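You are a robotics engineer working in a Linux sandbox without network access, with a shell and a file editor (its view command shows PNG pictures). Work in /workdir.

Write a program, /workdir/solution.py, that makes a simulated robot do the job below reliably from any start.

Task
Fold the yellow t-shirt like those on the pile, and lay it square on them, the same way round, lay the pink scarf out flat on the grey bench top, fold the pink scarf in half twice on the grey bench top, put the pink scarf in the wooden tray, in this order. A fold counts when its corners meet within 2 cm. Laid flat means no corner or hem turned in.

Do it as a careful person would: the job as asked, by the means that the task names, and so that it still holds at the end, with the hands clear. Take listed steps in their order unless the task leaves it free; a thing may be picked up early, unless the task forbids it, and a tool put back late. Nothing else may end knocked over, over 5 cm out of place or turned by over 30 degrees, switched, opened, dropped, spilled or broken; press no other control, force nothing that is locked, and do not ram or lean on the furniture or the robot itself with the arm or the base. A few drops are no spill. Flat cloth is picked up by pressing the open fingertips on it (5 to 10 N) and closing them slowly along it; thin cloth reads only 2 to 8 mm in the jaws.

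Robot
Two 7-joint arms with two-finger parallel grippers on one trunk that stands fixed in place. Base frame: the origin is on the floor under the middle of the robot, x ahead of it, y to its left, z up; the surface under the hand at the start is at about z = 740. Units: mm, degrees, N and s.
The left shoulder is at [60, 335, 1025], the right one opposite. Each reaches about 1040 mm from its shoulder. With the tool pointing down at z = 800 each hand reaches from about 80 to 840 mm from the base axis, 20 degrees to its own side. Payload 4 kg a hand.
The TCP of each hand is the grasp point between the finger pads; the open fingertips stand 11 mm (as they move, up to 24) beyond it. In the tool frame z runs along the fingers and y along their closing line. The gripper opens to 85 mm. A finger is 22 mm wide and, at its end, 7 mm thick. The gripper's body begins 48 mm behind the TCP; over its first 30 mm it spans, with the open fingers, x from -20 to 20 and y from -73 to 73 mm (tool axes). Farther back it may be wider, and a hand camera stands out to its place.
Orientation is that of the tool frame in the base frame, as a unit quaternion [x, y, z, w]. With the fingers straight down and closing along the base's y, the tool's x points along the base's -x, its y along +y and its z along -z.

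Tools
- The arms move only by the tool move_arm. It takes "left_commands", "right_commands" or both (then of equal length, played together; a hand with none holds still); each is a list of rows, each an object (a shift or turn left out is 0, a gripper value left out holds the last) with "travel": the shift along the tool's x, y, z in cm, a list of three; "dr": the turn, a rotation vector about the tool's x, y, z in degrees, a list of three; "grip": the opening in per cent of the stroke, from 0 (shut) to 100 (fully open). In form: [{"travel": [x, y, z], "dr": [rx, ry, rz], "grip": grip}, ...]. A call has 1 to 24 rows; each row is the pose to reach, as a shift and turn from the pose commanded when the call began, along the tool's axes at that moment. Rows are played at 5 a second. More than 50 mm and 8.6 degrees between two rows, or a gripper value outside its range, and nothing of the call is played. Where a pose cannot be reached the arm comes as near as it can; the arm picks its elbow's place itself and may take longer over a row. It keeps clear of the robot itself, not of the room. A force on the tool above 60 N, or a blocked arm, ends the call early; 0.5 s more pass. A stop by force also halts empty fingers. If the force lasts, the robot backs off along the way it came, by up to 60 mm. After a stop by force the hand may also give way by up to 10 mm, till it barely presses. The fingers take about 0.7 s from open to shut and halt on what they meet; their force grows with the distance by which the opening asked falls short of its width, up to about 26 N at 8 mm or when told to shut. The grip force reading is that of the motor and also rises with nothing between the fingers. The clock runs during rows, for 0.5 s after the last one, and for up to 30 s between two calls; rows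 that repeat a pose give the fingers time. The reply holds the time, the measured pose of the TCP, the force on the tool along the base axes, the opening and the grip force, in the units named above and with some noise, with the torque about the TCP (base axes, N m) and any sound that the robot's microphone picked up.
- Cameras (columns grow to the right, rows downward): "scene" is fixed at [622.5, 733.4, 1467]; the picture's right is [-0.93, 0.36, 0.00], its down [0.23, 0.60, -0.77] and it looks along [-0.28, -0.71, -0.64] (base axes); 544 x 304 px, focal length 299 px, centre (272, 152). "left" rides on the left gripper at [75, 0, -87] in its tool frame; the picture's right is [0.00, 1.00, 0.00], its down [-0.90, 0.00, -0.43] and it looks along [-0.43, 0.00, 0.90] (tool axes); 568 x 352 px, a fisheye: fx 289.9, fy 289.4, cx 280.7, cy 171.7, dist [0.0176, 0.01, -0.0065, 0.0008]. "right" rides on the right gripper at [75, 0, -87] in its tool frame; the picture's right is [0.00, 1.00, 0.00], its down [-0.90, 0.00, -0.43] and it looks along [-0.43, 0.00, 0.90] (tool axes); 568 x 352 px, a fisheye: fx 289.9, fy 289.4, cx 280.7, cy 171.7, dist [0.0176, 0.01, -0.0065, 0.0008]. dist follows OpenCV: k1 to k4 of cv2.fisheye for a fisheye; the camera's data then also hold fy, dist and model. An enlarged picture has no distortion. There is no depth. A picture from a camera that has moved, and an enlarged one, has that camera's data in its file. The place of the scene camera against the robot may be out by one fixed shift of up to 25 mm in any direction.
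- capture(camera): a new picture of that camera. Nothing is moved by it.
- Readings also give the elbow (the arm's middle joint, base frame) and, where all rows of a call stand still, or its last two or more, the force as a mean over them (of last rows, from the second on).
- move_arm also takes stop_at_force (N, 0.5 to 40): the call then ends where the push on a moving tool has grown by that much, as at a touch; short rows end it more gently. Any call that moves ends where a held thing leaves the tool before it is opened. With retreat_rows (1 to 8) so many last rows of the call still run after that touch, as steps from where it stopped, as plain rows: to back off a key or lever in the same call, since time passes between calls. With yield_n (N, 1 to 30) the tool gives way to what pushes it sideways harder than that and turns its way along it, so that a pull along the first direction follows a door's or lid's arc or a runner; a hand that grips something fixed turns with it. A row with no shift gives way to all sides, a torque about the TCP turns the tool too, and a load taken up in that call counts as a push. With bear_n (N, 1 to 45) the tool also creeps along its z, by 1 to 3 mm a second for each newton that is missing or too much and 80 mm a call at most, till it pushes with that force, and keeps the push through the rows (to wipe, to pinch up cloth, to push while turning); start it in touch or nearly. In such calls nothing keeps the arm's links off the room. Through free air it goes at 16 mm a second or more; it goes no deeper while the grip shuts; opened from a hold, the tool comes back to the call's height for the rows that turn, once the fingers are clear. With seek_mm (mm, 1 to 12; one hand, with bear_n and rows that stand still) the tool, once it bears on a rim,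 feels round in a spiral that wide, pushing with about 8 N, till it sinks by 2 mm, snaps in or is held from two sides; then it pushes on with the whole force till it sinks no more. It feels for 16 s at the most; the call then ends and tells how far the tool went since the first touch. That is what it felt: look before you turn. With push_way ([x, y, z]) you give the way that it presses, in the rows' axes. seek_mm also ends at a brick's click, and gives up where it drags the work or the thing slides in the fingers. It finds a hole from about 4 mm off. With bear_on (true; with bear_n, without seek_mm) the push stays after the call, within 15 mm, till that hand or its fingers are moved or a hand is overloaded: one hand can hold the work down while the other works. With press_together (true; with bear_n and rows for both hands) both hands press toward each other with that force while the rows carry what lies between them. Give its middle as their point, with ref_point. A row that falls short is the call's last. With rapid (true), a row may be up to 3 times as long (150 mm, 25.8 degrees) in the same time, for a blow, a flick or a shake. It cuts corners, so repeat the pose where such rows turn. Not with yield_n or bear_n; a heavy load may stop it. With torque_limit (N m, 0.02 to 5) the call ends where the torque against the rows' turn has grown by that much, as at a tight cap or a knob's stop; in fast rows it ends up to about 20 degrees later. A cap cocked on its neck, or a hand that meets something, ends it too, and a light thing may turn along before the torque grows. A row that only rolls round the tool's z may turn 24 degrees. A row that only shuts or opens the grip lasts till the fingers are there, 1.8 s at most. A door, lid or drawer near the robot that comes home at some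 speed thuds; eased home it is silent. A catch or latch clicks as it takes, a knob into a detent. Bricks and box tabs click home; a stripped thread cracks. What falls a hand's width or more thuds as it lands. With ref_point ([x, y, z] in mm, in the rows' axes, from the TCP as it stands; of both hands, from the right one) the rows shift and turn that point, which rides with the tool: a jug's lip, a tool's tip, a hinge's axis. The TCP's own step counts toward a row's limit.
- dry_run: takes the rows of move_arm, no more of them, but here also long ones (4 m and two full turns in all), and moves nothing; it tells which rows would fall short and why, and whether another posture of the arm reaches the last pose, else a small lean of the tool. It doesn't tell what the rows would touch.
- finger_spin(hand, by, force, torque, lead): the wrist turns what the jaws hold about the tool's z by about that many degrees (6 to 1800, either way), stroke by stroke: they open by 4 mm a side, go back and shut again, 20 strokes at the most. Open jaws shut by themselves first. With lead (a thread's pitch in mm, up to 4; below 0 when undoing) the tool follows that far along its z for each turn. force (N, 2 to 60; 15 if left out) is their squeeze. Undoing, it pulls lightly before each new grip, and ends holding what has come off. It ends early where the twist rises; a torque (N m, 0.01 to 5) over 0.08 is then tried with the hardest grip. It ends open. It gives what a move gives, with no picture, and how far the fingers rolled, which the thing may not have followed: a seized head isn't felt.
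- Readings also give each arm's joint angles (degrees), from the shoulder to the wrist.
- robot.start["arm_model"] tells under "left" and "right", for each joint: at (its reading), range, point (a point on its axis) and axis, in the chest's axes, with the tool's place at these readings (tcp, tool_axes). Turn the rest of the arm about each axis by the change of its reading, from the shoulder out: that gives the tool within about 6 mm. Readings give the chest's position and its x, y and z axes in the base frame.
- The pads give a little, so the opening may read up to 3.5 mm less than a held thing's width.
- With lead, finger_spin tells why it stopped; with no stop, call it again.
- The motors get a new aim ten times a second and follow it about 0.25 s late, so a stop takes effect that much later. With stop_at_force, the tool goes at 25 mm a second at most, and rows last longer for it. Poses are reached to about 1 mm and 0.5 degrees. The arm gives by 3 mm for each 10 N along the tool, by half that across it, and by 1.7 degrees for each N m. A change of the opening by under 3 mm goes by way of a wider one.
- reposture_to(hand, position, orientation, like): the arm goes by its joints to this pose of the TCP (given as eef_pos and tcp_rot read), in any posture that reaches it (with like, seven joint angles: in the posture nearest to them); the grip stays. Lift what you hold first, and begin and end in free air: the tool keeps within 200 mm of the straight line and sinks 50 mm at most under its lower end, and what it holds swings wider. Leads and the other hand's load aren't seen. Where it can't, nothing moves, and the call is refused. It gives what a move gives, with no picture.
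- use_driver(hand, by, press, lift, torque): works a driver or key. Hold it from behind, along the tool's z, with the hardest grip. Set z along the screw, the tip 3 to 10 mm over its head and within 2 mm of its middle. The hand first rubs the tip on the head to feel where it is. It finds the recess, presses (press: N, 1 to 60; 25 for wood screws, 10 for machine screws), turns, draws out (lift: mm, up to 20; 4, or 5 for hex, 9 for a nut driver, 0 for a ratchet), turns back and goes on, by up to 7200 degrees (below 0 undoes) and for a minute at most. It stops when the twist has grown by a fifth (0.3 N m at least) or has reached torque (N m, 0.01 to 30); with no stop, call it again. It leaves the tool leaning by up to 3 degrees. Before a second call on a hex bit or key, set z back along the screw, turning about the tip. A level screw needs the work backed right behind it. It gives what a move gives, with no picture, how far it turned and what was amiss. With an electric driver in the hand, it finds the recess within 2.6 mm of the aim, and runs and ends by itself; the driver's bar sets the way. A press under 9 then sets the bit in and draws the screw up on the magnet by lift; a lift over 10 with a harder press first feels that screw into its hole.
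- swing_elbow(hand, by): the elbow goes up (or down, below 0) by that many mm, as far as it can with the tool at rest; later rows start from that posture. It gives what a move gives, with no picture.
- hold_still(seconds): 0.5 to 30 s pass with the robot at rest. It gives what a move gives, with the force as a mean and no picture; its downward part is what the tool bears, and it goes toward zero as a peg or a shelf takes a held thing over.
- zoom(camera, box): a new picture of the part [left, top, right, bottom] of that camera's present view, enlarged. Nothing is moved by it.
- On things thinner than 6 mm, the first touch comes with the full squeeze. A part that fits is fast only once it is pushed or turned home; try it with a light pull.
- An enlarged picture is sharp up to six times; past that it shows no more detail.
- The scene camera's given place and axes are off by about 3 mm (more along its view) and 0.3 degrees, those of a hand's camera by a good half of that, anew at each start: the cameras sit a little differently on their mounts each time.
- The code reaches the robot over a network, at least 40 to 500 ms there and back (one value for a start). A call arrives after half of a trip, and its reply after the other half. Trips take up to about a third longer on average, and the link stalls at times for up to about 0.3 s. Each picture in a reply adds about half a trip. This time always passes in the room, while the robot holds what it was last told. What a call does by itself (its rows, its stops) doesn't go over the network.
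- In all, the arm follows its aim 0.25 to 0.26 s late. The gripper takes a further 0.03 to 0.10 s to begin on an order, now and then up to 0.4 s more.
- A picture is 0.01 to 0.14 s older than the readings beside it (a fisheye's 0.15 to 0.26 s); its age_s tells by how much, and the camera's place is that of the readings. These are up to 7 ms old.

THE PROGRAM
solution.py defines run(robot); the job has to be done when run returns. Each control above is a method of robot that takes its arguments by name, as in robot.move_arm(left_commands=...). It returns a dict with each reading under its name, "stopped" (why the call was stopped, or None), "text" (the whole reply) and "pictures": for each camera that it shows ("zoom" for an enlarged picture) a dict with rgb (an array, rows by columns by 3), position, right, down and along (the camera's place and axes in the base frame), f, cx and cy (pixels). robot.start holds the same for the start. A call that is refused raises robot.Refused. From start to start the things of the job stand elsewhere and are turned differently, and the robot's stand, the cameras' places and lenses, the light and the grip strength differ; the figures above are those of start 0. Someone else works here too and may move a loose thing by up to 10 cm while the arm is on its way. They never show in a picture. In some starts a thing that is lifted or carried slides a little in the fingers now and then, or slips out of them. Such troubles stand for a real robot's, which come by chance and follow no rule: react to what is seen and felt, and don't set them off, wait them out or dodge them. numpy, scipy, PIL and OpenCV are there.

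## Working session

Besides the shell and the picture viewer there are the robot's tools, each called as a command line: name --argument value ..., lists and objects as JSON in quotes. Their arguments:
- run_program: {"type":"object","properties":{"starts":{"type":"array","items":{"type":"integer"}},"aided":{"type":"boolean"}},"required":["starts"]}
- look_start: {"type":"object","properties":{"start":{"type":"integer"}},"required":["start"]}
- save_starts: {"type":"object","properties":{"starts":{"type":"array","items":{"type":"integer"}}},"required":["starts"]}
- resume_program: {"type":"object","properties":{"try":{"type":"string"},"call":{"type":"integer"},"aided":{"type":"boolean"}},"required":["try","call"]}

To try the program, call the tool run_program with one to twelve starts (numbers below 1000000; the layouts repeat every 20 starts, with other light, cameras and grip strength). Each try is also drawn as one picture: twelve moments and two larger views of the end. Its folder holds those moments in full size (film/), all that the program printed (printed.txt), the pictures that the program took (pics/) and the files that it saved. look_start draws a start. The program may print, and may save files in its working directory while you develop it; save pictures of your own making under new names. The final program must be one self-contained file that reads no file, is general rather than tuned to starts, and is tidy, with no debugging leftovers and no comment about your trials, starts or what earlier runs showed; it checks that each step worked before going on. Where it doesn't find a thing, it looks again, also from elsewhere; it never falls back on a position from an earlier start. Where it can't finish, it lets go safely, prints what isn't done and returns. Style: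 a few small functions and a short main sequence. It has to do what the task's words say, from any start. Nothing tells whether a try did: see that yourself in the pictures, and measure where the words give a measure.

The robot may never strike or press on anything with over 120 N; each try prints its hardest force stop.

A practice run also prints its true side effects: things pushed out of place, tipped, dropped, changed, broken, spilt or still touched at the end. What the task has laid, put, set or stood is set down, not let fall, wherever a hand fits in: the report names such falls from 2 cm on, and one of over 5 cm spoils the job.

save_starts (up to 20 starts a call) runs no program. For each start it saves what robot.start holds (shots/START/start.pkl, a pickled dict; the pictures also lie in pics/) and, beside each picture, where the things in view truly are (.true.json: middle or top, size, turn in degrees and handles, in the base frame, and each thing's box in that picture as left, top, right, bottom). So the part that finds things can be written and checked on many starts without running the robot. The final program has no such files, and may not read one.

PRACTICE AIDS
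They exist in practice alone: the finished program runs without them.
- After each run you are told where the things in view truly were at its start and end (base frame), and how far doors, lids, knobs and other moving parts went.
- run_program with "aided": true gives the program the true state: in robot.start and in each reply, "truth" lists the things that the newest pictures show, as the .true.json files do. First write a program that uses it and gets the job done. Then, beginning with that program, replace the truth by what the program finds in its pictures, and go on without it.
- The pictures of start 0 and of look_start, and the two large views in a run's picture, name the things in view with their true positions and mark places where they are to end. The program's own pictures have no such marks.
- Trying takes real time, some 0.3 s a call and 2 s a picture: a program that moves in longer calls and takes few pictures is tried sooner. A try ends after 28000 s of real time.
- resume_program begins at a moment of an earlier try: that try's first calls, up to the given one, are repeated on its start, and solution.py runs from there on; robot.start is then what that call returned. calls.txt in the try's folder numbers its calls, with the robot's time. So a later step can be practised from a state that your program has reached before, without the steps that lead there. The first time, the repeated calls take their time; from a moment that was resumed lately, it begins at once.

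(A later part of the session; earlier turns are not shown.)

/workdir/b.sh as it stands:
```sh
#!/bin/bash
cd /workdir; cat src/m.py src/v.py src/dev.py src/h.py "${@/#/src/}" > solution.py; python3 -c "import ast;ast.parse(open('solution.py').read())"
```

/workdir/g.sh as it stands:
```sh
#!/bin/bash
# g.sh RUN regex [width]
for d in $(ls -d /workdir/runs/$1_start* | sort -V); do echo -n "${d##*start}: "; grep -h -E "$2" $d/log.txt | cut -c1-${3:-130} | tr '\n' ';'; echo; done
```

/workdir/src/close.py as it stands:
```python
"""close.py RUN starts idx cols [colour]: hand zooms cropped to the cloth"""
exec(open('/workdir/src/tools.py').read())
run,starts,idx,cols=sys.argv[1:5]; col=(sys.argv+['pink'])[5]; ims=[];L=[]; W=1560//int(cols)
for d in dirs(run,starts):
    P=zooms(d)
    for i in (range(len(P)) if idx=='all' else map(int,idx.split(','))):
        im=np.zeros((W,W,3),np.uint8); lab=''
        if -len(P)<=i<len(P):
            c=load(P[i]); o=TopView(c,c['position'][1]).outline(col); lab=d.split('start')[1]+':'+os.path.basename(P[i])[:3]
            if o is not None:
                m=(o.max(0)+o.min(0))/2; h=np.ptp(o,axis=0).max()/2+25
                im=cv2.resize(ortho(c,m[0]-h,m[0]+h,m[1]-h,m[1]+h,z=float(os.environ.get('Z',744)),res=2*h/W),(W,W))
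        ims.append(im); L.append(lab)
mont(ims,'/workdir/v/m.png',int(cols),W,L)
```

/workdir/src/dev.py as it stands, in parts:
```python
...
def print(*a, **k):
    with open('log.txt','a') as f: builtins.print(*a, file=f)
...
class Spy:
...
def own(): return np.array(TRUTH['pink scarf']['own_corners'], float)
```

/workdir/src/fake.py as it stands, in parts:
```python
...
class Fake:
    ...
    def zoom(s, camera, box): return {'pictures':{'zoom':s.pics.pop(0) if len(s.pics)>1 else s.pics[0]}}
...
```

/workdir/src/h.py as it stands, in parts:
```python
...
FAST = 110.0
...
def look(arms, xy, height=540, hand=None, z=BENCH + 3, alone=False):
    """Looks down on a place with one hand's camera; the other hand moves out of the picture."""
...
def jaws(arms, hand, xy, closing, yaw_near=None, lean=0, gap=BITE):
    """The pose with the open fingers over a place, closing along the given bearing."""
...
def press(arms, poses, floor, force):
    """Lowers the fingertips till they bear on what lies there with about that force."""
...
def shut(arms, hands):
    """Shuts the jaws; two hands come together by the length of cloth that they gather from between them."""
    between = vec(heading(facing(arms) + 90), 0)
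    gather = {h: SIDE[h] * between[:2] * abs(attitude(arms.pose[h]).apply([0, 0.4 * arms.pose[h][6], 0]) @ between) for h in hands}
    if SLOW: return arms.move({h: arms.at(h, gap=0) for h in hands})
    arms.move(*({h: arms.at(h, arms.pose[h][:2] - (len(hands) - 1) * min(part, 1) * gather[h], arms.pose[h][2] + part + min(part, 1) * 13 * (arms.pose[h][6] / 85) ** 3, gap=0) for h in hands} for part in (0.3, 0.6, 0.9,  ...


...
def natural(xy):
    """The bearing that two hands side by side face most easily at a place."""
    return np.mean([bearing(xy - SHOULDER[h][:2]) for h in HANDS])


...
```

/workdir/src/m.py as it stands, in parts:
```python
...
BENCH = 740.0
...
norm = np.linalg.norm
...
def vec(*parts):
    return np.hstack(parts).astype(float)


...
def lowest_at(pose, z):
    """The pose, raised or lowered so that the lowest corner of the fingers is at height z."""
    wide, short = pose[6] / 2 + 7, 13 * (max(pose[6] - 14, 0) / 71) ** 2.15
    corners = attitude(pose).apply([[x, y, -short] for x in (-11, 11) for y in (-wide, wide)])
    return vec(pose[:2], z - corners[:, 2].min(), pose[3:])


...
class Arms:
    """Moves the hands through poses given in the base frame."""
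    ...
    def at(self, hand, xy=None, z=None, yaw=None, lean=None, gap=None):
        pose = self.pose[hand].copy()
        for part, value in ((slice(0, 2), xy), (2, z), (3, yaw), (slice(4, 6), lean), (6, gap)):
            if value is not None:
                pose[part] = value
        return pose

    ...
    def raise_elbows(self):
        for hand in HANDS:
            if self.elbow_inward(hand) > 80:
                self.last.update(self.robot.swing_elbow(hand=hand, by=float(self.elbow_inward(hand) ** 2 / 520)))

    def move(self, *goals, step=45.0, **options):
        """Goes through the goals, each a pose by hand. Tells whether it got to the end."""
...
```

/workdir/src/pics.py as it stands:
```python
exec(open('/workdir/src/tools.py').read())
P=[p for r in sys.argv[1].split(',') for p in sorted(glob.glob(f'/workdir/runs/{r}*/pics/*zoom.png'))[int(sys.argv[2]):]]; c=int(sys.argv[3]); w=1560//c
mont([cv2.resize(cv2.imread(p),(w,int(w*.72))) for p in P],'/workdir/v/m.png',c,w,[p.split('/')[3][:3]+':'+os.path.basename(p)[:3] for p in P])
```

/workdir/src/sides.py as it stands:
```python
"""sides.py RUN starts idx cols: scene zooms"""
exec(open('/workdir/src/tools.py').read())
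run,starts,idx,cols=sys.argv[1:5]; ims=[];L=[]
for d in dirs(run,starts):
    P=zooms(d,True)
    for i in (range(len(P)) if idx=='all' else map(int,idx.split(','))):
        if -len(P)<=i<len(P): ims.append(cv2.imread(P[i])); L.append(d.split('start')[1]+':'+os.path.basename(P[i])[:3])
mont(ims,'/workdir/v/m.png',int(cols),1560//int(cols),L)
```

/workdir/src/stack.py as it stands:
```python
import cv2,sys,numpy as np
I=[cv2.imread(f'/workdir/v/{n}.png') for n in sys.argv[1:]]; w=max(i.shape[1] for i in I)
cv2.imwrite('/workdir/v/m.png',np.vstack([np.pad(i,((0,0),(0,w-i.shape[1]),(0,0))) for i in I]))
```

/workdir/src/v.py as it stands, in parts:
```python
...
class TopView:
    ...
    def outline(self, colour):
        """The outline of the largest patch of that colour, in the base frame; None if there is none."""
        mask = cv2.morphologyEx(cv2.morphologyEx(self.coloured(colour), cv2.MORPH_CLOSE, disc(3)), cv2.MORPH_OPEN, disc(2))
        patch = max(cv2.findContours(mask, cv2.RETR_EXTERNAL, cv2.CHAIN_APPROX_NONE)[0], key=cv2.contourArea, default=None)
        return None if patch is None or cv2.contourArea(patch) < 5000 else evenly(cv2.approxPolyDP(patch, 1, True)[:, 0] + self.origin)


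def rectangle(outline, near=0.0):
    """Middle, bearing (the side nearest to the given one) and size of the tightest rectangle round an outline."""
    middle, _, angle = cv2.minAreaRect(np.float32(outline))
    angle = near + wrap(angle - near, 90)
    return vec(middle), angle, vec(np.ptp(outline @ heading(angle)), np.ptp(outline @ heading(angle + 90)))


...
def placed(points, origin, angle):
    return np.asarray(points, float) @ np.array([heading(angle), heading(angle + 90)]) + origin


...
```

run_program --starts '[0,1,2,3,4,5,7,8,9,14,16,18]' --aided true

```text
start 0: the program ran to its end; ended at 165 s after 79 calls; force stops 0; side effects: none; picture: runs/021_start0/film.png
truly, at the start (base frame, mm): yellow t-shirt middle [621.0, -576.0, 774.0], its own corners (two of the hem, then the upper outer ends) [[559.0, -574.0, 742.0], [615.0, -575.0, 741.0], [656.0, -672.0, 741.0], [567.0, -494.0, 741.0]], the middle of its top edge [706.0, -592.0, 745.0], 20% lying open; pink scarf middle [643.0, 284.0, 757.0], its own corners [[676.0, 250.0, 741.0], [706.0, 363.0, 741.0], [545.0, 371.0, 741.0], [535.0, 169.0, 741.0]], 37% lying open; grey bench top top [598.0, -160.0, 740.0], turned 90.0 degrees; wooden tray top [363.0, 240.0, 746.0], turned -90.0 degrees; wooden tray middle [363.0, 240.0, 754.0], turned -90.0 degrees
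truly, at the end (base frame, mm): yellow t-shirt middle [621.0, -576.0, 774.0], its own corners (two of the hem, then the upper outer ends) [[559.0, -574.0, 742.0], [615.0, -575.0, 741.0], [656.0, -672.0, 741.0], [567.0, -494.0, 741.0]], the middle of its top edge [706.0, -592.0, 745.0], 20% lying open; pink scarf middle [369.0, 244.0, 754.0], its own corners [[429.0, 315.0, 748.0], [453.0, 311.0, 747.0], [449.0, 315.0, 747.0], [416.0, 306.0, 747.0]], 24% lying open; grey bench top top [598.0, -160.0, 740.0], turned 90.0 degrees; wooden tray top [363.0, 240.0, 746.0], turned -90.0 degrees; wooden tray middle [363.0, 240.0, 754.0], turned -90.0 degrees

start 1: the program ran to its end; ended at 148 s after 77 calls; force stops 0; side effects: none; picture: runs/021_start1/film.png
truly, at the start (base frame, mm): yellow t-shirt middle [621.0, -576.0, 774.0], its own corners (two of the hem, then the upper outer ends) [[559.0, -574.0, 742.0], [615.0, -575.0, 741.0], [656.0, -672.0, 741.0], [567.0, -494.0, 741.0]], the middle of its top edge [706.0, -592.0, 745.0], 20% lying open; pink scarf middle [643.0, 284.0, 757.0], its own corners [[676.0, 250.0, 741.0], [706.0, 363.0, 741.0], [545.0, 371.0, 741.0], [535.0, 169.0, 741.0]], 37% lying open; grey bench top top [598.0, -160.0, 740.0], turned 90.0 degrees; wooden tray top [363.0, 240.0, 746.0], turned -90.0 degrees; wooden tray middle [363.0, 240.0, 754.0], turned -90.0 degrees
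truly, at the end (base frame, mm): yellow t-shirt middle [621.0, -576.0, 774.0], its own corners (two of the hem, then the upper outer ends) [[559.0, -574.0, 742.0], [615.0, -575.0, 741.0], [656.0, -672.0, 741.0], [567.0, -494.0, 741.0]], the middle of its top edge [706.0, -592.0, 745.0], 20% lying open; pink scarf middle [361.0, 244.0, 757.0], its own corners [[441.0, 294.0, 747.0], [459.0, 291.0, 747.0], [435.0, 319.0, 754.0], [427.0, 288.0, 746.0]], 23% lying open; grey bench top top [598.0, -160.0, 740.0], turned 90.0 degrees; wooden tray top [363.0, 240.0, 746.0], turned -90.0 degrees; wooden tray middle [363.0, 240.0, 754.0], turned -90.0 degrees

start 2: the program ran to its end; ended at 129 s after 68 calls; force stops 0; side effects: none; picture: runs/021_start2/film.png
truly, at the start (base frame, mm): yellow t-shirt middle [615.0, -684.0, 774.0], its own corners (two of the hem, then the upper outer ends) [[677.0, -686.0, 742.0], [621.0, -685.0, 741.0], [580.0, -588.0, 741.0], [669.0, -766.0, 741.0]], the middle of its top edge [530.0, -668.0, 745.0], 20% lying open; pink scarf middle [643.0, 184.0, 757.0], its own corners [[676.0, 150.0, 741.0], [706.0, 263.0, 741.0], [545.0, 271.0, 741.0], [535.0, 69.0, 741.0]], 37% lying open; grey bench top top [598.0, -260.0, 740.0], turned 90.0 degrees; wooden tray top [364.0, 122.0, 746.0], turned -90.0 degrees; wooden tray middle [364.0, 122.0, 754.0], turned -90.0 degrees; folded teal t-shirt middle [362.0, -697.0, 771.0], turned -87.0 degrees; folded green t-shirt middle [373.0, -692.0, 750.0], turned -90.0 degrees
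truly, at the end (base frame, mm): yellow t-shirt middle [615.0, -684.0, 774.0], its own corners (two of the hem, then the upper outer ends) [[677.0, -686.0, 742.0], [621.0, -685.0, 741.0], [580.0, -588.0, 741.0], [669.0, -766.0, 741.0]], the middle of its top edge [530.0, -668.0, 745.0], 20% lying open; pink scarf middle [539.0, -268.0, 741.0], its own corners [[769.0, -241.0, 742.0], [505.0, -60.0, 741.0], [305.0, -289.0, 741.0], [556.0, -448.0, 741.0]], 96% lying open; grey bench top top [598.0, -260.0, 740.0], turned 90.0 degrees; wooden tray top [364.0, 122.0, 746.0], turned -90.0 degrees; wooden tray middle [364.0, 122.0, 754.0], turned -90.0 degrees

start 3: the program ran to its end; ended at 183 s after 93 calls; force stops 0; side effects: none; picture: runs/021_start3/film.png
truly, at the start (base frame, mm): yellow t-shirt middle [622.0, -576.0, 774.0], its own corners (two of the hem, then the upper outer ends) [[559.0, -574.0, 742.0], [615.0, -574.0, 741.0], [656.0, -672.0, 741.0], [568.0, -494.0, 741.0]], the middle of its top edge [706.0, -592.0, 745.0], 20% lying open; pink scarf middle [643.0, 284.0, 757.0], its own corners [[676.0, 250.0, 741.0], [706.0, 364.0, 741.0], [545.0, 371.0, 741.0], [535.0, 169.0, 741.0]], 37% lying open; grey bench top top [598.0, -160.0, 740.0], turned 90.0 degrees; wooden tray top [363.0, 240.0, 746.0], turned -90.0 degrees; wooden tray middle [363.0, 240.0, 754.0], turned -90.0 degrees
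truly, at the end (base frame, mm): yellow t-shirt middle [622.0, -576.0, 774.0], its own corners (two of the hem, then the upper outer ends) [[559.0, -574.0, 742.0], [615.0, -574.0, 741.0], [656.0, -672.0, 741.0], [568.0, -494.0, 741.0]], the middle of its top edge [706.0, -592.0, 745.0], 20% lying open; pink scarf middle [373.0, 242.0, 749.0], its own corners [[441.0, 325.0, 747.0], [455.0, 321.0, 747.0], [455.0, 321.0, 748.0], [459.0, 315.0, 748.0]], 27% lying open; grey bench top top [598.0, -160.0, 740.0], turned 90.0 degrees; wooden tray top [363.0, 240.0, 746.0], turned -90.0 degrees; wooden tray middle [363.0, 240.0, 754.0], turned -90.0 degrees

start 4: the program ran to its end; ended at 235 s after 103 calls; force stops 0; side effects: none; picture: runs/021_start4/film.png
truly, at the start (base frame, mm): yellow t-shirt middle [622.0, -576.0, 774.0], its own corners (two of the hem, then the upper outer ends) [[559.0, -574.0, 742.0], [615.0, -574.0, 741.0], [656.0, -672.0, 741.0], [568.0, -494.0, 741.0]], the middle of its top edge [706.0, -592.0, 745.0], 20% lying open; pink scarf middle [643.0, 284.0, 757.0], its own corners [[676.0, 250.0, 741.0], [706.0, 364.0, 741.0], [545.0, 371.0, 741.0], [535.0, 169.0, 741.0]], 37% lying open; grey bench top top [598.0, -160.0, 740.0], turned 90.0 degrees; wooden tray top [363.0, 240.0, 746.0], turned -90.0 degrees; wooden tray middle [363.0, 240.0, 754.0], turned -90.0 degrees
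truly, at the end (base frame, mm): yellow t-shirt middle [622.0, -576.0, 774.0], its own corners (two of the hem, then the upper outer ends) [[559.0, -574.0, 742.0], [615.0, -574.0, 741.0], [656.0, -672.0, 741.0], [568.0, -494.0, 741.0]], the middle of its top edge [706.0, -592.0, 745.0], 20% lying open; pink scarf middle [352.0, 244.0, 757.0], its own corners [[408.0, 333.0, 765.0], [402.0, 304.0, 748.0], [418.0, 320.0, 755.0], [419.0, 326.0, 755.0]], 24% lying open; grey bench top top [598.0, -160.0, 740.0], turned 90.0 degrees; wooden tray top [363.0, 240.0, 746.0], turned -90.0 degrees; wooden tray middle [363.0, 240.0, 754.0], turned -90.0 degrees

start 5: the program ran to its end; ended at 151 s after 78 calls; force stops 0; side effects: none; picture: runs/021_start5/film.png
truly, at the start (base frame, mm): yellow t-shirt middle [622.0, -576.0, 774.0], its own corners (two of the hem, then the upper outer ends) [[559.0, -574.0, 742.0], [615.0, -574.0, 741.0], [656.0, -672.0, 741.0], [568.0, -494.0, 741.0]], the middle of its top edge [706.0, -592.0, 745.0], 20% lying open; pink scarf middle [643.0, 284.0, 757.0], its own corners [[676.0, 250.0, 741.0], [706.0, 364.0, 741.0], [545.0, 371.0, 741.0], [535.0, 169.0, 741.0]], 37% lying open; grey bench top top [598.0, -160.0, 740.0], turned 90.0 degrees; wooden tray top [363.0, 240.0, 746.0], turned -90.0 degrees; wooden tray middle [363.0, 240.0, 754.0], turned -90.0 degrees
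truly, at the end (base frame, mm): yellow t-shirt middle [622.0, -576.0, 774.0], its own corners (two of the hem, then the upper outer ends) [[559.0, -574.0, 742.0], [615.0, -574.0, 741.0], [656.0, -672.0, 741.0], [568.0, -494.0, 741.0]], the middle of its top edge [706.0, -592.0, 745.0], 20% lying open; pink scarf middle [335.0, 260.0, 760.0], its own corners [[349.0, 286.0, 747.0], [336.0, 332.0, 756.0], [382.0, 325.0, 763.0], [343.0, 297.0, 747.0]], 20% lying open; grey bench top top [598.0, -160.0, 740.0], turned 90.0 degrees; wooden tray top [363.0, 240.0, 746.0], turned -90.0 degrees; wooden tray middle [363.0, 240.0, 754.0], turned -90.0 degrees

start 7: the program ran to its end; ended at 164 s after 80 calls; force stops 0; side effects: none; picture: runs/021_start7/film.png
truly, at the start (base frame, mm): yellow t-shirt middle [621.0, -576.0, 774.0], its own corners (two of the hem, then the upper outer ends) [[559.0, -574.0, 742.0], [615.0, -575.0, 741.0], [656.0, -672.0, 741.0], [567.0, -494.0, 741.0]], the middle of its top edge [706.0, -592.0, 745.0], 20% lying open; pink scarf middle [643.0, 284.0, 757.0], its own corners [[676.0, 250.0, 741.0], [706.0, 363.0, 741.0], [545.0, 371.0, 741.0], [535.0, 169.0, 741.0]], 37% lying open; grey bench top top [598.0, -160.0, 740.0], turned 90.0 degrees; wooden tray top [363.0, 240.0, 746.0], turned -90.0 degrees; wooden tray middle [363.0, 240.0, 754.0], turned -90.0 degrees
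truly, at the end (base frame, mm): yellow t-shirt middle [621.0, -576.0, 774.0], its own corners (two of the hem, then the upper outer ends) [[559.0, -574.0, 742.0], [615.0, -575.0, 741.0], [656.0, -672.0, 741.0], [567.0, -494.0, 741.0]], the middle of its top edge [706.0, -592.0, 745.0], 20% lying open; pink scarf middle [383.0, 212.0, 764.0], its own corners [[428.0, 80.0, 741.0], [525.0, 167.0, 741.0], [400.0, 304.0, 757.0], [427.0, 278.0, 747.0]], 31% lying open; grey bench top top [598.0, -160.0, 740.0], turned 90.0 degrees; wooden tray top [363.0, 240.0, 746.0], turned -90.0 degrees; wooden tray middle [363.0, 240.0, 754.0], turned -90.0 degrees

start 8: the program ran to its end; ended at 143 s after 62 calls; force stops 0; side effects: none; picture: runs/021_start8/film.png
truly, at the start (base frame, mm): yellow t-shirt middle [615.0, -284.0, 774.0], its own corners (two of the hem, then the upper outer ends) [[677.0, -286.0, 742.0], [621.0, -285.0, 741.0], [580.0, -188.0, 741.0], [669.0, -366.0, 741.0]], the middle of its top edge [530.0, -268.0, 745.0], 20% lying open; pink scarf middle [643.0, 584.0, 757.0], its own corners [[676.0, 550.0, 741.0], [706.0, 663.0, 741.0], [545.0, 671.0, 741.0], [535.0, 469.0, 741.0]], 37% lying open; grey bench top top [598.0, 140.0, 740.0], turned 90.0 degrees; wooden tray top [361.0, 516.0, 746.0], turned -89.0 degrees; wooden tray middle [361.0, 516.0, 754.0], turned -89.0 degrees; folded teal t-shirt middle [367.0, -264.0, 771.0], turned -101.0 degrees
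truly, at the end (base frame, mm): yellow t-shirt middle [615.0, -284.0, 774.0], its own corners (two of the hem, then the upper outer ends) [[677.0, -286.0, 742.0], [621.0, -285.0, 741.0], [580.0, -188.0, 741.0], [669.0, -366.0, 741.0]], the middle of its top edge [530.0, -268.0, 745.0], 20% lying open; pink scarf middle [366.0, 515.0, 756.0], its own corners [[443.0, 435.0, 747.0], [436.0, 432.0, 747.0], [474.0, 491.0, 747.0], [427.0, 460.0, 747.0]], 24% lying open; grey bench top top [598.0, 140.0, 740.0], turned 90.0 degrees; wooden tray top [361.0, 516.0, 746.0], turned -89.0 degrees; wooden tray middle [361.0, 516.0, 754.0], turned -89.0 degrees; folded teal t-shirt middle [367.0, -264.0, 771.0], turned -101.0 degrees; folded green t-shirt middle [377.0, -267.0, 750.0], turned -103.0 degrees

start 9: the program ran to its end; ended at 161 s after 78 calls; force stops 0; side effects: none; picture: runs/021_start9/film.png
truly, at the start (base frame, mm): yellow t-shirt middle [622.0, -576.0, 774.0], its own corners (two of the hem, then the upper outer ends) [[559.0, -574.0, 742.0], [615.0, -574.0, 741.0], [656.0, -672.0, 741.0], [568.0, -494.0, 741.0]], the middle of its top edge [706.0, -592.0, 745.0], 20% lying open; pink scarf middle [643.0, 284.0, 757.0], its own corners [[676.0, 250.0, 741.0], [706.0, 364.0, 741.0], [545.0, 371.0, 741.0], [535.0, 169.0, 741.0]], 37% lying open; grey bench top top [598.0, -160.0, 740.0], turned 90.0 degrees; wooden tray top [363.0, 240.0, 746.0], turned -90.0 degrees; wooden tray middle [363.0, 240.0, 754.0], turned -90.0 degrees
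truly, at the end (base frame, mm): yellow t-shirt middle [622.0, -576.0, 774.0], its own corners (two of the hem, then the upper outer ends) [[559.0, -574.0, 742.0], [615.0, -574.0, 741.0], [656.0, -672.0, 741.0], [568.0, -494.0, 741.0]], the middle of its top edge [706.0, -592.0, 745.0], 20% lying open; pink scarf middle [367.0, 239.0, 750.0], its own corners [[448.0, 317.0, 747.0], [454.0, 310.0, 748.0], [430.0, 334.0, 750.0], [439.0, 317.0, 747.0]], 27% lying open; grey bench top top [598.0, -160.0, 740.0], turned 90.0 degrees; wooden tray top [363.0, 240.0, 746.0], turned -90.0 degrees; wooden tray middle [363.0, 240.0, 754.0], turned -90.0 degrees

start 14: the program ran to its end; ended at 116 s after 52 calls; force stops 0; side effects: none; picture: runs/021_start14/film.png
truly, at the start (base frame, mm): yellow t-shirt middle [622.0, -576.0, 774.0], its own corners (two of the hem, then the upper outer ends) [[559.0, -574.0, 742.0], [615.0, -574.0, 741.0], [656.0, -672.0, 741.0], [568.0, -494.0, 741.0]], the middle of its top edge [706.0, -592.0, 745.0], 20% lying open; pink scarf middle [643.0, 284.0, 757.0], its own corners [[676.0, 250.0, 741.0], [706.0, 364.0, 741.0], [545.0, 371.0, 741.0], [535.0, 169.0, 741.0]], 37% lying open; grey bench top top [598.0, -160.0, 740.0], turned 90.0 degrees; wooden tray top [363.0, 240.0, 746.0], turned -90.0 degrees; wooden tray middle [363.0, 240.0, 754.0], turned -90.0 degrees
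truly, at the end (base frame, mm): yellow t-shirt middle [622.0, -576.0, 774.0], its own corners (two of the hem, then the upper outer ends) [[559.0, -574.0, 742.0], [615.0, -574.0, 741.0], [656.0, -672.0, 741.0], [568.0, -494.0, 741.0]], the middle of its top edge [706.0, -592.0, 745.0], 20% lying open; pink scarf middle [531.0, -192.0, 744.0], its own corners [[649.0, -182.0, 741.0], [619.0, -133.0, 741.0], [595.0, -94.0, 743.0], [596.0, -162.0, 741.0]], 31% lying open; grey bench top top [598.0, -160.0, 740.0], turned 90.0 degrees; wooden tray top [363.0, 240.0, 746.0], turned -90.0 degrees; wooden tray middle [363.0, 240.0, 754.0], turned -90.0 degrees

start 16: the program ran to its end; ended at 152 s after 77 calls; force stops 0; side effects: none; picture: runs/021_start16/film.png
truly, at the start (base frame, mm): yellow t-shirt middle [621.0, -476.0, 774.0], its own corners (two of the hem, then the upper outer ends) [[559.0, -474.0, 742.0], [615.0, -475.0, 741.0], [656.0, -572.0, 741.0], [567.0, -394.0, 741.0]], the middle of its top edge [706.0, -492.0, 745.0], 20% lying open; pink scarf middle [643.0, 384.0, 757.0], its own corners [[676.0, 350.0, 741.0], [706.0, 463.0, 741.0], [545.0, 471.0, 741.0], [535.0, 269.0, 741.0]], 37% lying open; grey bench top top [598.0, -60.0, 740.0], turned 90.0 degrees; wooden tray top [361.0, 345.0, 746.0], turned -87.0 degrees; wooden tray middle [361.0, 345.0, 754.0], turned -87.0 degrees; folded teal t-shirt middle [371.0, -437.0, 771.0], turned -101.0 degrees; folded green t-shirt middle [381.0, -438.0, 750.0], turned -104.0 degrees
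truly, at the end (base frame, mm): yellow t-shirt middle [621.0, -476.0, 774.0], its own corners (two of the hem, then the upper outer ends) [[559.0, -474.0, 742.0], [615.0, -475.0, 741.0], [656.0, -572.0, 741.0], [567.0, -394.0, 741.0]], the middle of its top edge [706.0, -492.0, 745.0], 20% lying open; pink scarf middle [388.0, 332.0, 764.0], its own corners [[443.0, 230.0, 775.0], [458.0, 236.0, 767.0], [419.0, 422.0, 758.0], [381.0, 385.0, 747.0]], 24% lying open; grey bench top top [598.0, -60.0, 740.0], turned 90.0 degrees; wooden tray top [361.0, 345.0, 746.0], turned -87.0 degrees; wooden tray middle [361.0, 345.0, 754.0], turned -87.0 degrees; folded teal t-shirt middle [371.0, -437.0, 771.0], turned -101.0 degrees; folded green t-shirt middle [381.0, -438.0, 750.0], turned -104.0 degrees

start 18: the program ran to its end; ended at 158 s after 78 calls; force stops 0; side effects: none; picture: runs/021_start18/film.png
truly, at the start (base frame, mm): yellow t-shirt middle [622.0, -576.0, 774.0], its own corners (two of the hem, then the upper outer ends) [[559.0, -574.0, 742.0], [615.0, -574.0, 741.0], [656.0, -672.0, 741.0], [568.0, -494.0, 741.0]], the middle of its top edge [706.0, -592.0, 745.0], 20% lying open; pink scarf middle [643.0, 284.0, 757.0], its own corners [[676.0, 250.0, 741.0], [706.0, 364.0, 741.0], [545.0, 371.0, 741.0], [535.0, 169.0, 741.0]], 37% lying open; grey bench top top [598.0, -160.0, 740.0], turned 90.0 degrees; wooden tray top [363.0, 240.0, 746.0], turned -90.0 degrees; wooden tray middle [363.0, 240.0, 754.0], turned -90.0 degrees
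truly, at the end (base frame, mm): yellow t-shirt middle [622.0, -576.0, 774.0], its own corners (two of the hem, then the upper outer ends) [[559.0, -574.0, 742.0], [615.0, -574.0, 741.0], [656.0, -672.0, 741.0], [568.0, -494.0, 741.0]], the middle of its top edge [706.0, -592.0, 745.0], 20% lying open; pink scarf middle [370.0, 249.0, 755.0], its own corners [[444.0, 280.0, 748.0], [454.0, 311.0, 748.0], [454.0, 320.0, 747.0], [447.0, 300.0, 747.0]], 24% lying open; grey bench top top [598.0, -160.0, 740.0], turned 90.0 degrees; wooden tray top [363.0, 240.0, 746.0], turned -90.0 degrees; wooden tray middle [363.0, 240.0, 754.0], turned -90.0 degrees
```

```bash
cd /workdir; ./g.sh 021 "^variant|^fit|^fold|^intray|^off|RETRY|!" 90 | sed 's/Tue Dec.*//'
```

```text
0: variant 0;fit 0 0.71 seen [7, 8, 51, 5] true [4, 8, 100, 4] 760 0.89 edge 3;fit 1 0.97 seen [8, 2, 2, 3] true [10, 5, 3, 3] 751 0.99 edge 1;fold [171. 342.] L [ 4. -4.] R [6. 0.];fold [172. 172.] [[-7,1],[1,0],[3,-2],[2,2]] z [1 3 5 9] max 10;intray [178. 172.] [[-21,-6],[-8,3],[16,-1],[12,3]] z [7 8 7 7] max 37;off [2. 2.] 
1: variant 1;fit 0 0.8 seen [8, 5, 52, 5] true [7, 7, 93, 1] 762 0.93 edge 3;fit 1 0.97 seen [4, 1, 2, 3] true [5, 4, 2, 6] 748 1.0 edge 1;fold [170. 340.] L [1. 1.] R [-2. -1.];fold [178. 190.] [[-8,-4],[-7,-28],[8,16],[7,16]] z [ 5 12  1  5] max 46;intray [186. 160.] [[-14,-10],[0,-4],[18,-7],[-5,21]] z [ 6  7  7 14] max 36;off [-1.  6.] 
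2: variant 2;fit 0 0.82 seen [8, 7, 43, 6] true [2, 2, 74, 6] 769 0.95 edge 3;fit 1 0.87 seen [8, 10, 2, 12] true [4, 9, 3, 9] 754 0.97 edge 1;fit 2 0.84 seen [9, 2, 7, 46] true [6, 4, 6, 87] 752 0.96 edge 1;fit 3 0.82 seen [29, 6, 31, 8] true [25, 7, 58, 8] 755 0.96 edge 1;
3: variant 0;fit 0 0.81 seen [10, 6, 54, 6] true [10, 4, 90, 5] 767 0.94 edge 3;fit 1 0.95 seen [12, 2, 5, 3] true [13, 4, 1, 6] 751 0.98 edge 1;fit 2 0.95 seen [0, 3, 7, 4] true [5, 4, 9, 6] 749 0.99 edge 0;fold [171. 340.] L [2. 1.] R [1. 1.];fold [172. 173.] [[-6,2],[2,-2],[2,0],[2,0]] z [1 1 1 2] max 8;intray [175. 174.] [[-12,4],[2,1],[2,1],[7,-5]] z [7 7 8 8] max 20;off [ 4. -3.] 
4: variant 1;fit 0 0.7 seen [7, 8, 51, 7] true [5, 6, 92, 5] 760 0.89 edge 3;fit 1 0.67 seen [47, 3, 4, 7] true [56, 3, 2, 4] 758 0.89 edge 1;fit 2 0.9 seen [16, 5, 5, 7] true [14, 4, 4, 5] 755 0.97 edge 1;fit 3 0.96 seen [7, 2, 6, 5] true [3, 5, 6, 8] 751 0.99 edge 1;fold [171. 341.] L [ 7. -7.] R [-1.  2.];fold [192. 179.] [[-13,4],[23,-24],[-4,10],[-7,9]] z [ 1  1  1 11] max 45;intray [175. 174.] [[-10,-17],[6,-1],[7,5],[-4,12]] z [ 8 15 15 25] max 29;off [-11.   4.] 
5: variant 2;fit 0 0.69 seen [7, 9, 58, 7] true [1, 5, 101, 6] 771 0.89 edge 3;fit 1 0.95 seen [7, 3, 4, 4] true [6, 1, 1, 4] 748 0.99 edge 1;fold [170. 338.] L [ 4. -4.] R [-4. -4.];fold [172. 172.] [[-8,2],[4,-4],[2,2],[2,-1]] z [1 2 2 5] max 13;intray [204. 148.] [[-13,10],[-24,4],[22,16],[15,-30]] z [ 7  7 16 23] max 51;off [20. 26.] 
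7: variant 1;fit 0 0.81 seen [8, 6, 50, 4] true [8, 5, 91, 3] 761 0.93 edge 3;fit 1 0.96 seen [6, 3, 1, 4] true [8, 4, 3, 8] 753 0.99 edge 1;fold [171. 340.] L [ 1. -3.] R [-1. -1.];fold [172. 171.] [[-6,3],[-5,1],[6,-1],[4,-2]] z [1 1 4 4] max 12;intray [289. 161.] [[-18,71],[-17,-127],[80,-40],[-45,97]] z [ 7  1  1 17] max 225;off [  9. -22.] 
8: variant 2;fit 0 0.95 seen [6, 8, 4, 5] true [7, 7, 6, 3] 749 0.98 edge 2;fold [169. 343.] L [6. 1.] R [3. 2.];fold [181. 186.] [[-2,-18],[-1,-13],[23,33],[-21,-2]] z [1 1 1 1] max 56;intray [192. 184.] [[19,-2],[22,-9],[-36,29],[-6,-18]] z [7 7 7 7] max 70;off [-3. 10.] 
9: variant 0;fit 0 0.86 seen [10, 8, 20, 6] true [11, 6, 33, 6] 758 0.96 edge 3;fit 1 0.96 seen [5, 2, 4, 1] true [6, 3, 4, 4] 749 0.99 edge 0;fold [171. 341.] L [4. 0.] R [ 3. -1.];fold [178. 176.] [[-11,4],[11,-8],[4,-6],[-4,10]] z [1 1 4 1] max 25;intray [181. 184.] [[-4,-2],[5,-2],[11,-10],[-13,14]] z [ 7  7  8 10] max 33;off [ 1. -2.] 
14: variant 2;fit 0 0.95 seen [7, 7, 4, 5] true [7, 7, 4, 6] 752 0.98 edge 2;fold [170. 339.] L [ 4. -2.] R [3. 2.];fold [208. 216.] [[-20,49],[-19,-19],[34,-39],[4,10]] z [3 1 1 1] max 103;
16: variant 1;fit 0 0.74 seen [6, 4, 49, 6] true [6, 2, 94, 8] 761 0.89 edge 3;fit 1 0.95 seen [3, 1, 1, 3] true [8, 7, 4, 3] 752 0.99 edge 1;fold [172. 343.] L [38. -5.] R [29. -4.];fold [186. 176.] [[-10,18],[14,-36],[-8,2],[4,15]] z [ 1  2  0 14] max 59;intray [168. 256.] [[-41,69],[13,-89],[29,-84],[-1,104]] z [ 7 35 27 18] max 193;off [ 14. -23.] 
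18: variant 0;fit 0 0.71 seen [8, 9, 52, 6] true [4, 8, 98, 7] 761 0.88 edge 3;fit 1 0.96 seen [6, 0, 3, 2] true [4, 1, 3, 5] 754 0.99 edge 1;fold [172. 342.] L [ 9. -6.] R [ 1. -4.];fold [182. 196.] [[-7,-2],[-20,-32],[16,9],[11,24]] z [ 6 17  1  8] max 63;intray [169. 171.] [[-3,-3],[-6,-23],[4,8],[4,17]] z [7 8 8 7] max 41;off [4. 7.] 
```

```bash
cd /workdir && for s in 0 1 4 8 14 16 18; do echo "== $s"; awk '/^fit/{n=NR} {a[NR]=$0} END{for(i=n;i<=NR;i++)print a[i]}' runs/021_start$s/log.txt | grep -E "^(shut|lift|taut|hang|laid|scooped|hung)" | sed -E 's/ [0-9]+\/[0-9.]+//; s/\[[-0-9]+, [-0-9]+, [-0-9]+, [-0-9]+, [-0-9]+, [-0-9]+\] e[0-9]+ //g; s/ el[-0-9]+ q[-0-9]+//g; s/  +/ /g' | tr '\n' ';'; echo; done; python3 src/close.py 021 0,1,3,4,5,7,8,9,16,18 -2 10; cp v/m.png v/a.png; python3 src/sides.py 021 0,1,3,4,5,7,8,9,16,18 -1 5; cp v/m.png v/b.png; Z=750 python3 src/close.py 021 0,1,3,4,5,7,8,9,16,18 -1 10; cp v/m.png v/c.png; python3 src/stack.py a b c
```

```text
== 0
shut | l F[0, 0, 1] w2.0 | r F[1, 0, 4] w2.2;lift | l F[0, 0, -1] w2.0 | r F[0, -1, 0] w2.2;taut 303 | l F[1, -1, 0] w2.0 | r F[-2, 0, 0] w2.2;hang | l F[0, -1, 0] w2.0 | r F[0, 1, 0] w2.2;laid | l F[2, -1, -1] w2.0 | r F[-1, 1, 0] w2.2;shut | l F[0, 0, 0] w70.4 | r F[0, 0, 3] w6.9;shut | l F[0, 0, 0] w5.0 | r F[0, 0, 0] w3.4;hang | l F[0, -1, -1] w5.0 | r F[1, 0, 0] w3.4;laid | l F[1, 0, -1] w5.0 | r F[0, 0, 0] w3.4;scooped | l F[-1, 0, 3] w3.3;lift | l F[0, 0, 0] w2.7;hung [172. 172.] [[-18,-3],[-3,-2],[2,-1],[18,5]] z [47 38 40 51] max 36;laid | l F[0, 0, 0] w2.7 | r F[0, 0, 0] w85.2;
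== 1
shut | l F[0, 0, 3] w1.9 | r F[1, 0, 3] w2.1;lift | l F[-1, 1, 0] w1.9 | r F[0, 1, -1] w2.1;taut 303 | l F[1, -1, -1] w1.9 | r F[-1, 1, -1] w2.1;hang | l F[1, -2, 0] w1.9 | r F[-1, 0, 0] w2.1;laid | l F[1, -1, 1] w1.9 | r F[-2, 1, 0] w2.1;shut | l F[0, 0, 0] w70.2 | r F[0, 1, 4] w3.8;shut | l F[-1, 0, 0] w3.3 | r F[0, 0, 0] w3.7;hang | l F[1, -1, -1] w3.3 | r F[1, 0, 0] w3.7;laid | l F[0, -1, 1] w3.3 | r F[1, 0, 0] w3.7;scooped | l F[0, 0, 3] w10.6;lift | l F[-1, 0, -1] w2.2;hung [178. 190.] [[-12,-10],[6,-10],[3,4],[3,14]] z [46 46 39 69] max 27;laid | l F[2, 0, 6] w2.8 | r F[1, 0, 1] w85.4;
== 4
shut | l F[-1, 0, 3] w1.8 | r F[1, 0, 3] w1.9;lift | l F[0, 0, -1] w1.8 | r F[1, 0, 0] w1.9;taut 305 | l F[1, -2, 0] w1.8 | r F[0, 1, 0] w1.9;hang | l F[2, -1, 0] w1.8 | r F[-1, 2, 0] w1.9;laid | l F[1, -1, 0] w1.8 | r F[-2, 3, 0] w1.9;shut | l F[0, 0, 0] w70.1 | r F[1, 0, 2] w3.6;shut | l F[0, 0, 0] w3.0 | r F[0, 0, -1] w3.6;hang | l F[0, -1, 0] w3.0 | r F[-1, 2, 0] w3.6;laid | l F[1, 0, 3] w3.0 | r F[0, 0, 1] w3.6;scooped | l F[-1, 0, 4] w5.6;lift | l F[-1, 0, 0] w2.4;hung [192. 179.] [[-22,-3],[0,-14],[7,10],[15,6]] z [57 38 66 82] max 37;laid | l F[1, 0, 0] w2.4 | r F[0, 0, 0] w84.7;
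== 8
shut | l F[1, -2, 2] w2.0 | r F[0, 0, 4] w1.7;lift | l F[0, 0, 0] w2.0 | r F[0, 1, -1] w1.7;taut 307 | l F[-1, 0, 0] w2.0 | r F[2, 1, 0] w1.7;hang | l F[-2, -1, 0] w2.0 | r F[3, 0, 0] w1.7;laid | l F[-2, -1, -1] w2.0 | r F[0, 0, 0] w1.7;shut | l F[0, -1, 3] w6.2 | r F[0, 1, 0] w70.0;shut | l F[0, 0, 0] w6.2 | r F[1, 0, 1] w3.2;hang | l F[0, 0, 0] w4.8 | r F[0, 0, 0] w3.2;laid | l F[0, 0, 0] w4.8 | r F[0, 0, 0] w3.2;scooped | l F[1, 1, 3] w2.6;lift | l F[0, 1, -1] w2.6;hung [186. 181.] [[7,-4],[4,-4],[10,25],[-21,-18]] z [ 51 52 107 60] max 53;laid | l F[0, 0, 0] w2.6 | r F[0, 0, 0] w85.3;
== 14
shut | l F[2, 0, 6] w2.6 | r F[0, 0, 4] w1.7;lift | l F[0, 0, 0] w2.5 | r F[0, 0, 0] w1.7;taut 302 | l F[1, -1, 0] w2.5 | r F[-2, 1, 1] w1.7;hang | l F[0, 0, 0] w2.5 | r F[0, 0, 0] w1.7;laid | l F[3, -1, 0] w2.5 | r F[-2, 2, 0] w1.7;shut | l F[0, 0, 1] w70.5 | r F[0, 0, 5] w8.9;shut | l F[0, 0, 0] w11.9 | r F[-1, 0, -1] w2.8;hang | l F[0, 0, 2] w11.5 | r F[0, 1, 1] w2.8;laid | l F[0, 0, 0] w11.5 | r F[0, 1, 1] w3.3;
== 16
shut | l F[1, 0, 4] w2.0 | r F[1, 0, 2] w1.9;lift | l F[0, 1, 0] w2.0 | r F[1, -1, 0] w1.9;taut 307 | l F[1, 0, 0] w2.0 | r F[-1, 0, -1] w1.9;hang | l F[2, -2, -1] w2.0 | r F[-2, 1, 0] w1.9;laid | l F[1, 0, 0] w2.0 | r F[0, 0, 1] w1.9;shut | l F[0, 0, 0] w70.1 | r F[-1, -1, 4] w4.4;shut | l F[0, 0, 1] w3.4 | r F[0, 0, 0] w3.2;hang | l F[-1, -2, 0] w3.4 | r F[0, 3, 0] w3.2;laid | l F[0, 0, 1] w3.4 | r F[0, 0, -1] w3.2;scooped | l F[-2, 0, 4] w11.8;lift | l F[1, 0, 0] w11.8;hung [186. 176.] [[-25,87],[1,-77],[4,-78],[19,68]] z [41 35 36 56] max 167;laid | l F[0, 0, -2] w11.8 | r F[0, 0, 0] w85.2;
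== 18
shut | l F[0, 0, 4] w2.2 | r F[1, 0, 3] w2.5;lift | l F[0, 0, 0] w2.2 | r F[0, 1, -1] w2.5;taut 306 | l F[1, -2, 0] w2.2 | r F[-1, 1, -1] w2.5;hang | l F[1, -1, 0] w2.2 | r F[0, 2, 0] w2.5;laid | l F[1, 0, 0] w2.2 | r F[-1, 1, -1] w2.0;shut | l F[0, 0, -1] w70.4 | r F[2, -2, 5] w3.3;shut | l F[1, 0, 2] w2.5 | r F[0, 0, 0] w3.3;hang | l F[0, -1, 0] w2.5 | r F[0, 0, 0] w3.1;laid | l F[-1, -1, 1] w2.5 | r F[-1, 1, 0] w3.1;scooped | l F[-1, 0, 5] w3.0;lift | l F[0, 1, 1] w2.4;hung [182. 196.] [[-18,-5],[10,-6],[5,4],[3,8]] z [45 50 39 44] max 28;laid | l F[0, 1, 2] w2.4 | r F[1, 0, 0] w85.3;
```

View /workdir/v/m.png

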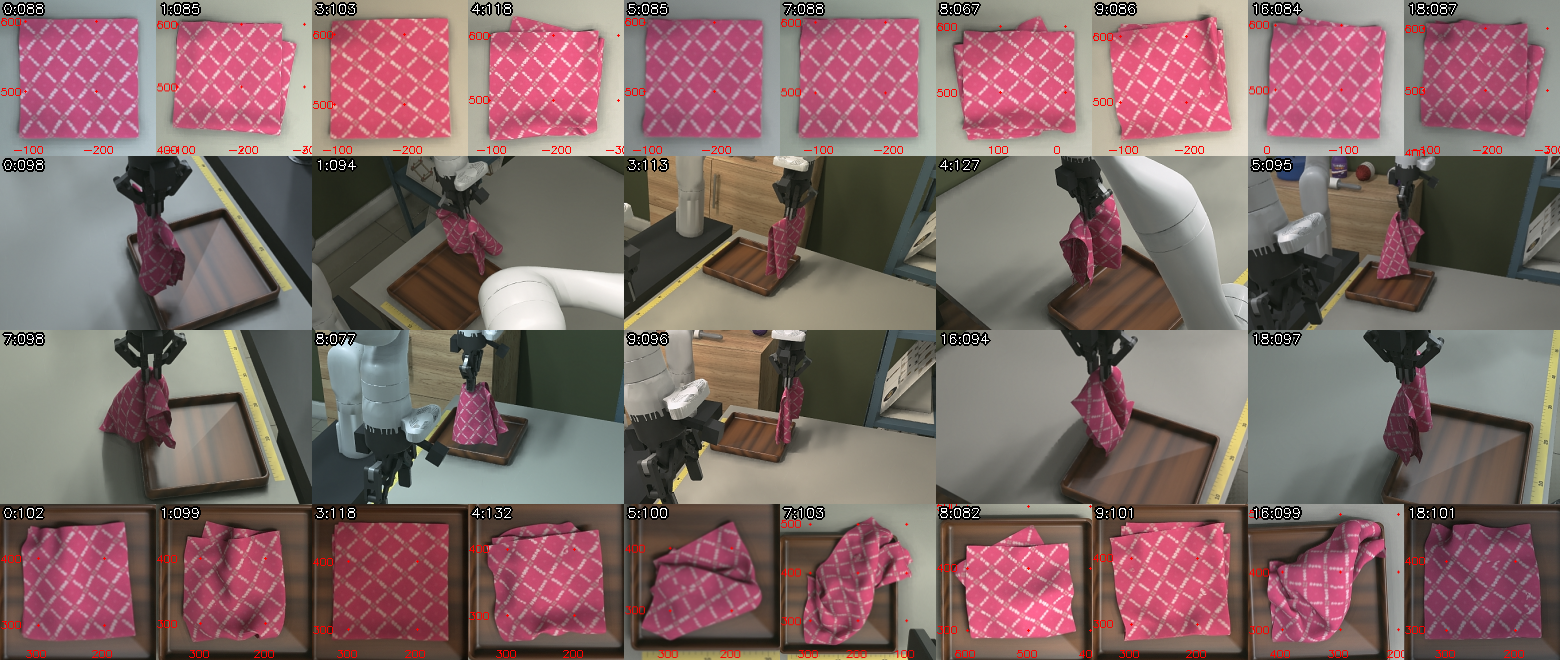

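```bash
cd /workdir
cat > src/e18.py <<'E'

def shortening(gap): return 13 * (max(gap - 14, 0) / 71) ** 2.15
def run(robot):
    robot = Spy(robot); A = Arms(robot); P = vec(540,-160); s = 1; F = natural(P)-20
    o = look(A, P, 400).outline('pink'); m, a, size = rectangle(o, F)
    def peek(n):
        robot.zoom(camera='left', box=[130,110,430,350]); q = own(); d = placed(q[:,:2]-m, 0, -a)
        print('>>', n, 'low', np.round(d[[0,1]]).astype(int).tolist(), 'top', np.round(d[[3,2]]).astype(int).tolist(), 'len %d %d'%(norm(d[0]-d[1]),norm(d[2]-d[3])), A.last['left_width'], A.last['left_force'])
    def sweep(g0, g1, rate):
        p = A.pose['left']
        A.move(*({'left': A.at('left', z=p[2]+shortening(g0)-shortening(g), gap=max(g,0))} for g in np.linspace(g0,g1,int(abs(g1-g0)/rate)+1)[1:]))
    A.move({'right': A.at('right',(450,-480),1000,0,0)}, step=FAST)
    for x, force, rate in ((0,7,6),(-85,16,6),(85,3,6),(0,7,0)):
        J = jaws(A,'left',placed([x,size[1]/2-18],m,a),a,a+90,gap=66)
        A.move({'left': lowest_at(J, BENCH+60)}, step=FAST); A.raise_elbows()
        press(A, {'left': J}, BENCH, force); peek('pressed %s'%((x,force,rate),))
        if rate: sweep(66,30,rate); peek('half'); sweep(30,-18,rate)
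        else: shut(A,['left'])
        peek('shut'); z = A.pose['left'][2]
        A.move({'left': A.at('left', z=BENCH+35)}, step=25); peek('up')
        A.move({'left': A.at('left', z=z)}, step=15)
        sweep(0,72,9); A.move({'left': A.at('left', z=BENCH+40)}); peek('spread')
E
./b.sh e18.py; grep -n "zoom" runs/021_start5/calls.txt | cut -c1-80
```

```text
2:2 5.2 s zoom
4:4 7.0 s zoom
11:11 19.2 s zoom
27:27 47.1 s zoom
42:42 76.0 s zoom
54:54 96.8 s zoom
66:66 122.8 s zoom
74:74 143.1 s zoom
78:78 151.2 s zoom
```

resume_program --try "018_start3" --call 55 --aided true

```text
start 3: the program ran to its end; ended at 172 s after 54 calls; force stops 0; side effects: none; picture: runs/022_start3/film.png
truly, at the start (base frame, mm): yellow t-shirt middle [622.0, -576.0, 774.0], its own corners (two of the hem, then the upper outer ends) [[559.0, -574.0, 742.0], [615.0, -574.0, 741.0], [656.0, -672.0, 741.0], [568.0, -494.0, 741.0]], the middle of its top edge [706.0, -592.0, 745.0], 20% lying open; pink scarf middle [643.0, 284.0, 757.0], its own corners [[676.0, 250.0, 741.0], [706.0, 364.0, 741.0], [545.0, 371.0, 741.0], [535.0, 169.0, 741.0]], 37% lying open; grey bench top top [598.0, -160.0, 740.0], turned 90.0 degrees; wooden tray top [363.0, 240.0, 746.0], turned -90.0 degrees; wooden tray middle [363.0, 240.0, 754.0], turned -90.0 degrees
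truly, at the end (base frame, mm): yellow t-shirt middle [622.0, -576.0, 774.0], its own corners (two of the hem, then the upper outer ends) [[559.0, -574.0, 742.0], [615.0, -574.0, 741.0], [656.0, -672.0, 741.0], [568.0, -494.0, 741.0]], the middle of its top edge [706.0, -592.0, 745.0], 20% lying open; pink scarf middle [541.0, -167.0, 742.0], its own corners [[453.0, -17.0, 741.0], [722.0, -187.0, 741.0], [716.0, -170.0, 743.0], [458.0, -17.0, 742.0]], 50% lying open; grey bench top top [598.0, -160.0, 740.0], turned 90.0 degrees; wooden tray top [363.0, 240.0, 746.0], turned -90.0 degrees; folded teal t-shirt middle [367.0, -615.0, 771.0], turned -92.0 degrees; folded green t-shirt middle [377.0, -614.0, 750.0], turned -94.0 degrees; wooden tray middle [363.0, 240.0, 754.0], turned -90.0 degrees
```

```bash
cd /workdir; grep ">>" runs/022*/log.txt; python3 src/pics.py 022 -19 5
```

```text
>> pressed (0, 7, 6) low [[-170, 77], [166, 79]] top [[-164, 81], [169, 80]] len 335 333 66.5 [-0.7, 0.3, 4.2]
>> half low [[-148, 91], [148, 92]] top [[-142, 94], [151, 94]] len 296 292 30.3 [0.5, 0.2, 4.9]
>> shut low [[-143, 95], [143, 98]] top [[-133, 99], [143, 101]] len 286 276 13.2 [0.1, -0.1, 5.9]
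>> up low [[-144, 96], [143, 98]] top [[-125, 105], [143, 101]] len 287 267 13.2 [-0.3, -0.2, -0.5]
>> spread low [[-167, 82], [168, 84]] top [[-155, 89], [168, 87]] len 334 322 73.1 [-0.1, 0.7, 0.9]
>> pressed (-85, 16, 6) low [[-166, 82], [168, 84]] top [[-155, 89], [168, 87]] len 333 322 68.4 [-1.4, 1.7, 15.0]
>> half low [[-144, 83], [156, 92]] top [[-133, 89], [155, 95]] len 300 287 30.9 [-0.5, 0.2, 14.1]
>> shut low [[-132, 83], [149, 97]] top [[-120, 86], [148, 100]] len 281 268 2.9 [-2.1, 2.1, 15.2]
>> up low [[-118, 87], [141, 99]] top [[-105, 86], [139, 103]] len 259 245 2.9 [0.0, -0.1, 0.1]
>> spread low [[-152, 90], [140, 100]] top [[-147, 88], [138, 104]] len 292 285 72.0 [0.1, -0.3, 1.2]
>> pressed (85, 3, 6) low [[-152, 90], [140, 100]] top [[-147, 88], [139, 104]] len 292 286 66.4 [-0.2, -0.5, 3.7]
>> half low [[-152, 90], [160, 92]] top [[-148, 89], [158, 96]] len 311 305 29.5 [0.9, -0.5, -0.1]
>> shut low [[-152, 90], [160, 92]] top [[-148, 89], [158, 96]] len 311 305 0.1 [-0.3, -0.4, 0.4]
>> up low [[-152, 90], [160, 92]] top [[-148, 89], [158, 96]] len 311 305 0.1 [0.3, -0.6, 0.5]
>> spread low [[-152, 90], [137, 107]] top [[-148, 89], [134, 111]] len 288 282 72.5 [-0.1, -0.3, -0.4]
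>> pressed (0, 7, 0) low [[-152, 90], [139, 106]] top [[-148, 89], [136, 110]] len 290 284 67.7 [-1.1, 1.4, 8.2]
>> shut low [[-125, 104], [113, 118]] top [[-121, 105], [102, 125]] len 239 223 5.2 [-1.4, 0.6, 7.5]
>> up low [[-119, 108], [106, 122]] top [[-115, 108], [90, 130]] len 225 206 4.5 [0.3, -0.3, 0.7]
>> spread low [[-160, 84], [158, 98]] top [[-156, 87], [143, 108]] len 318 299 72.3 [0.1, 0.1, 0.4]
```

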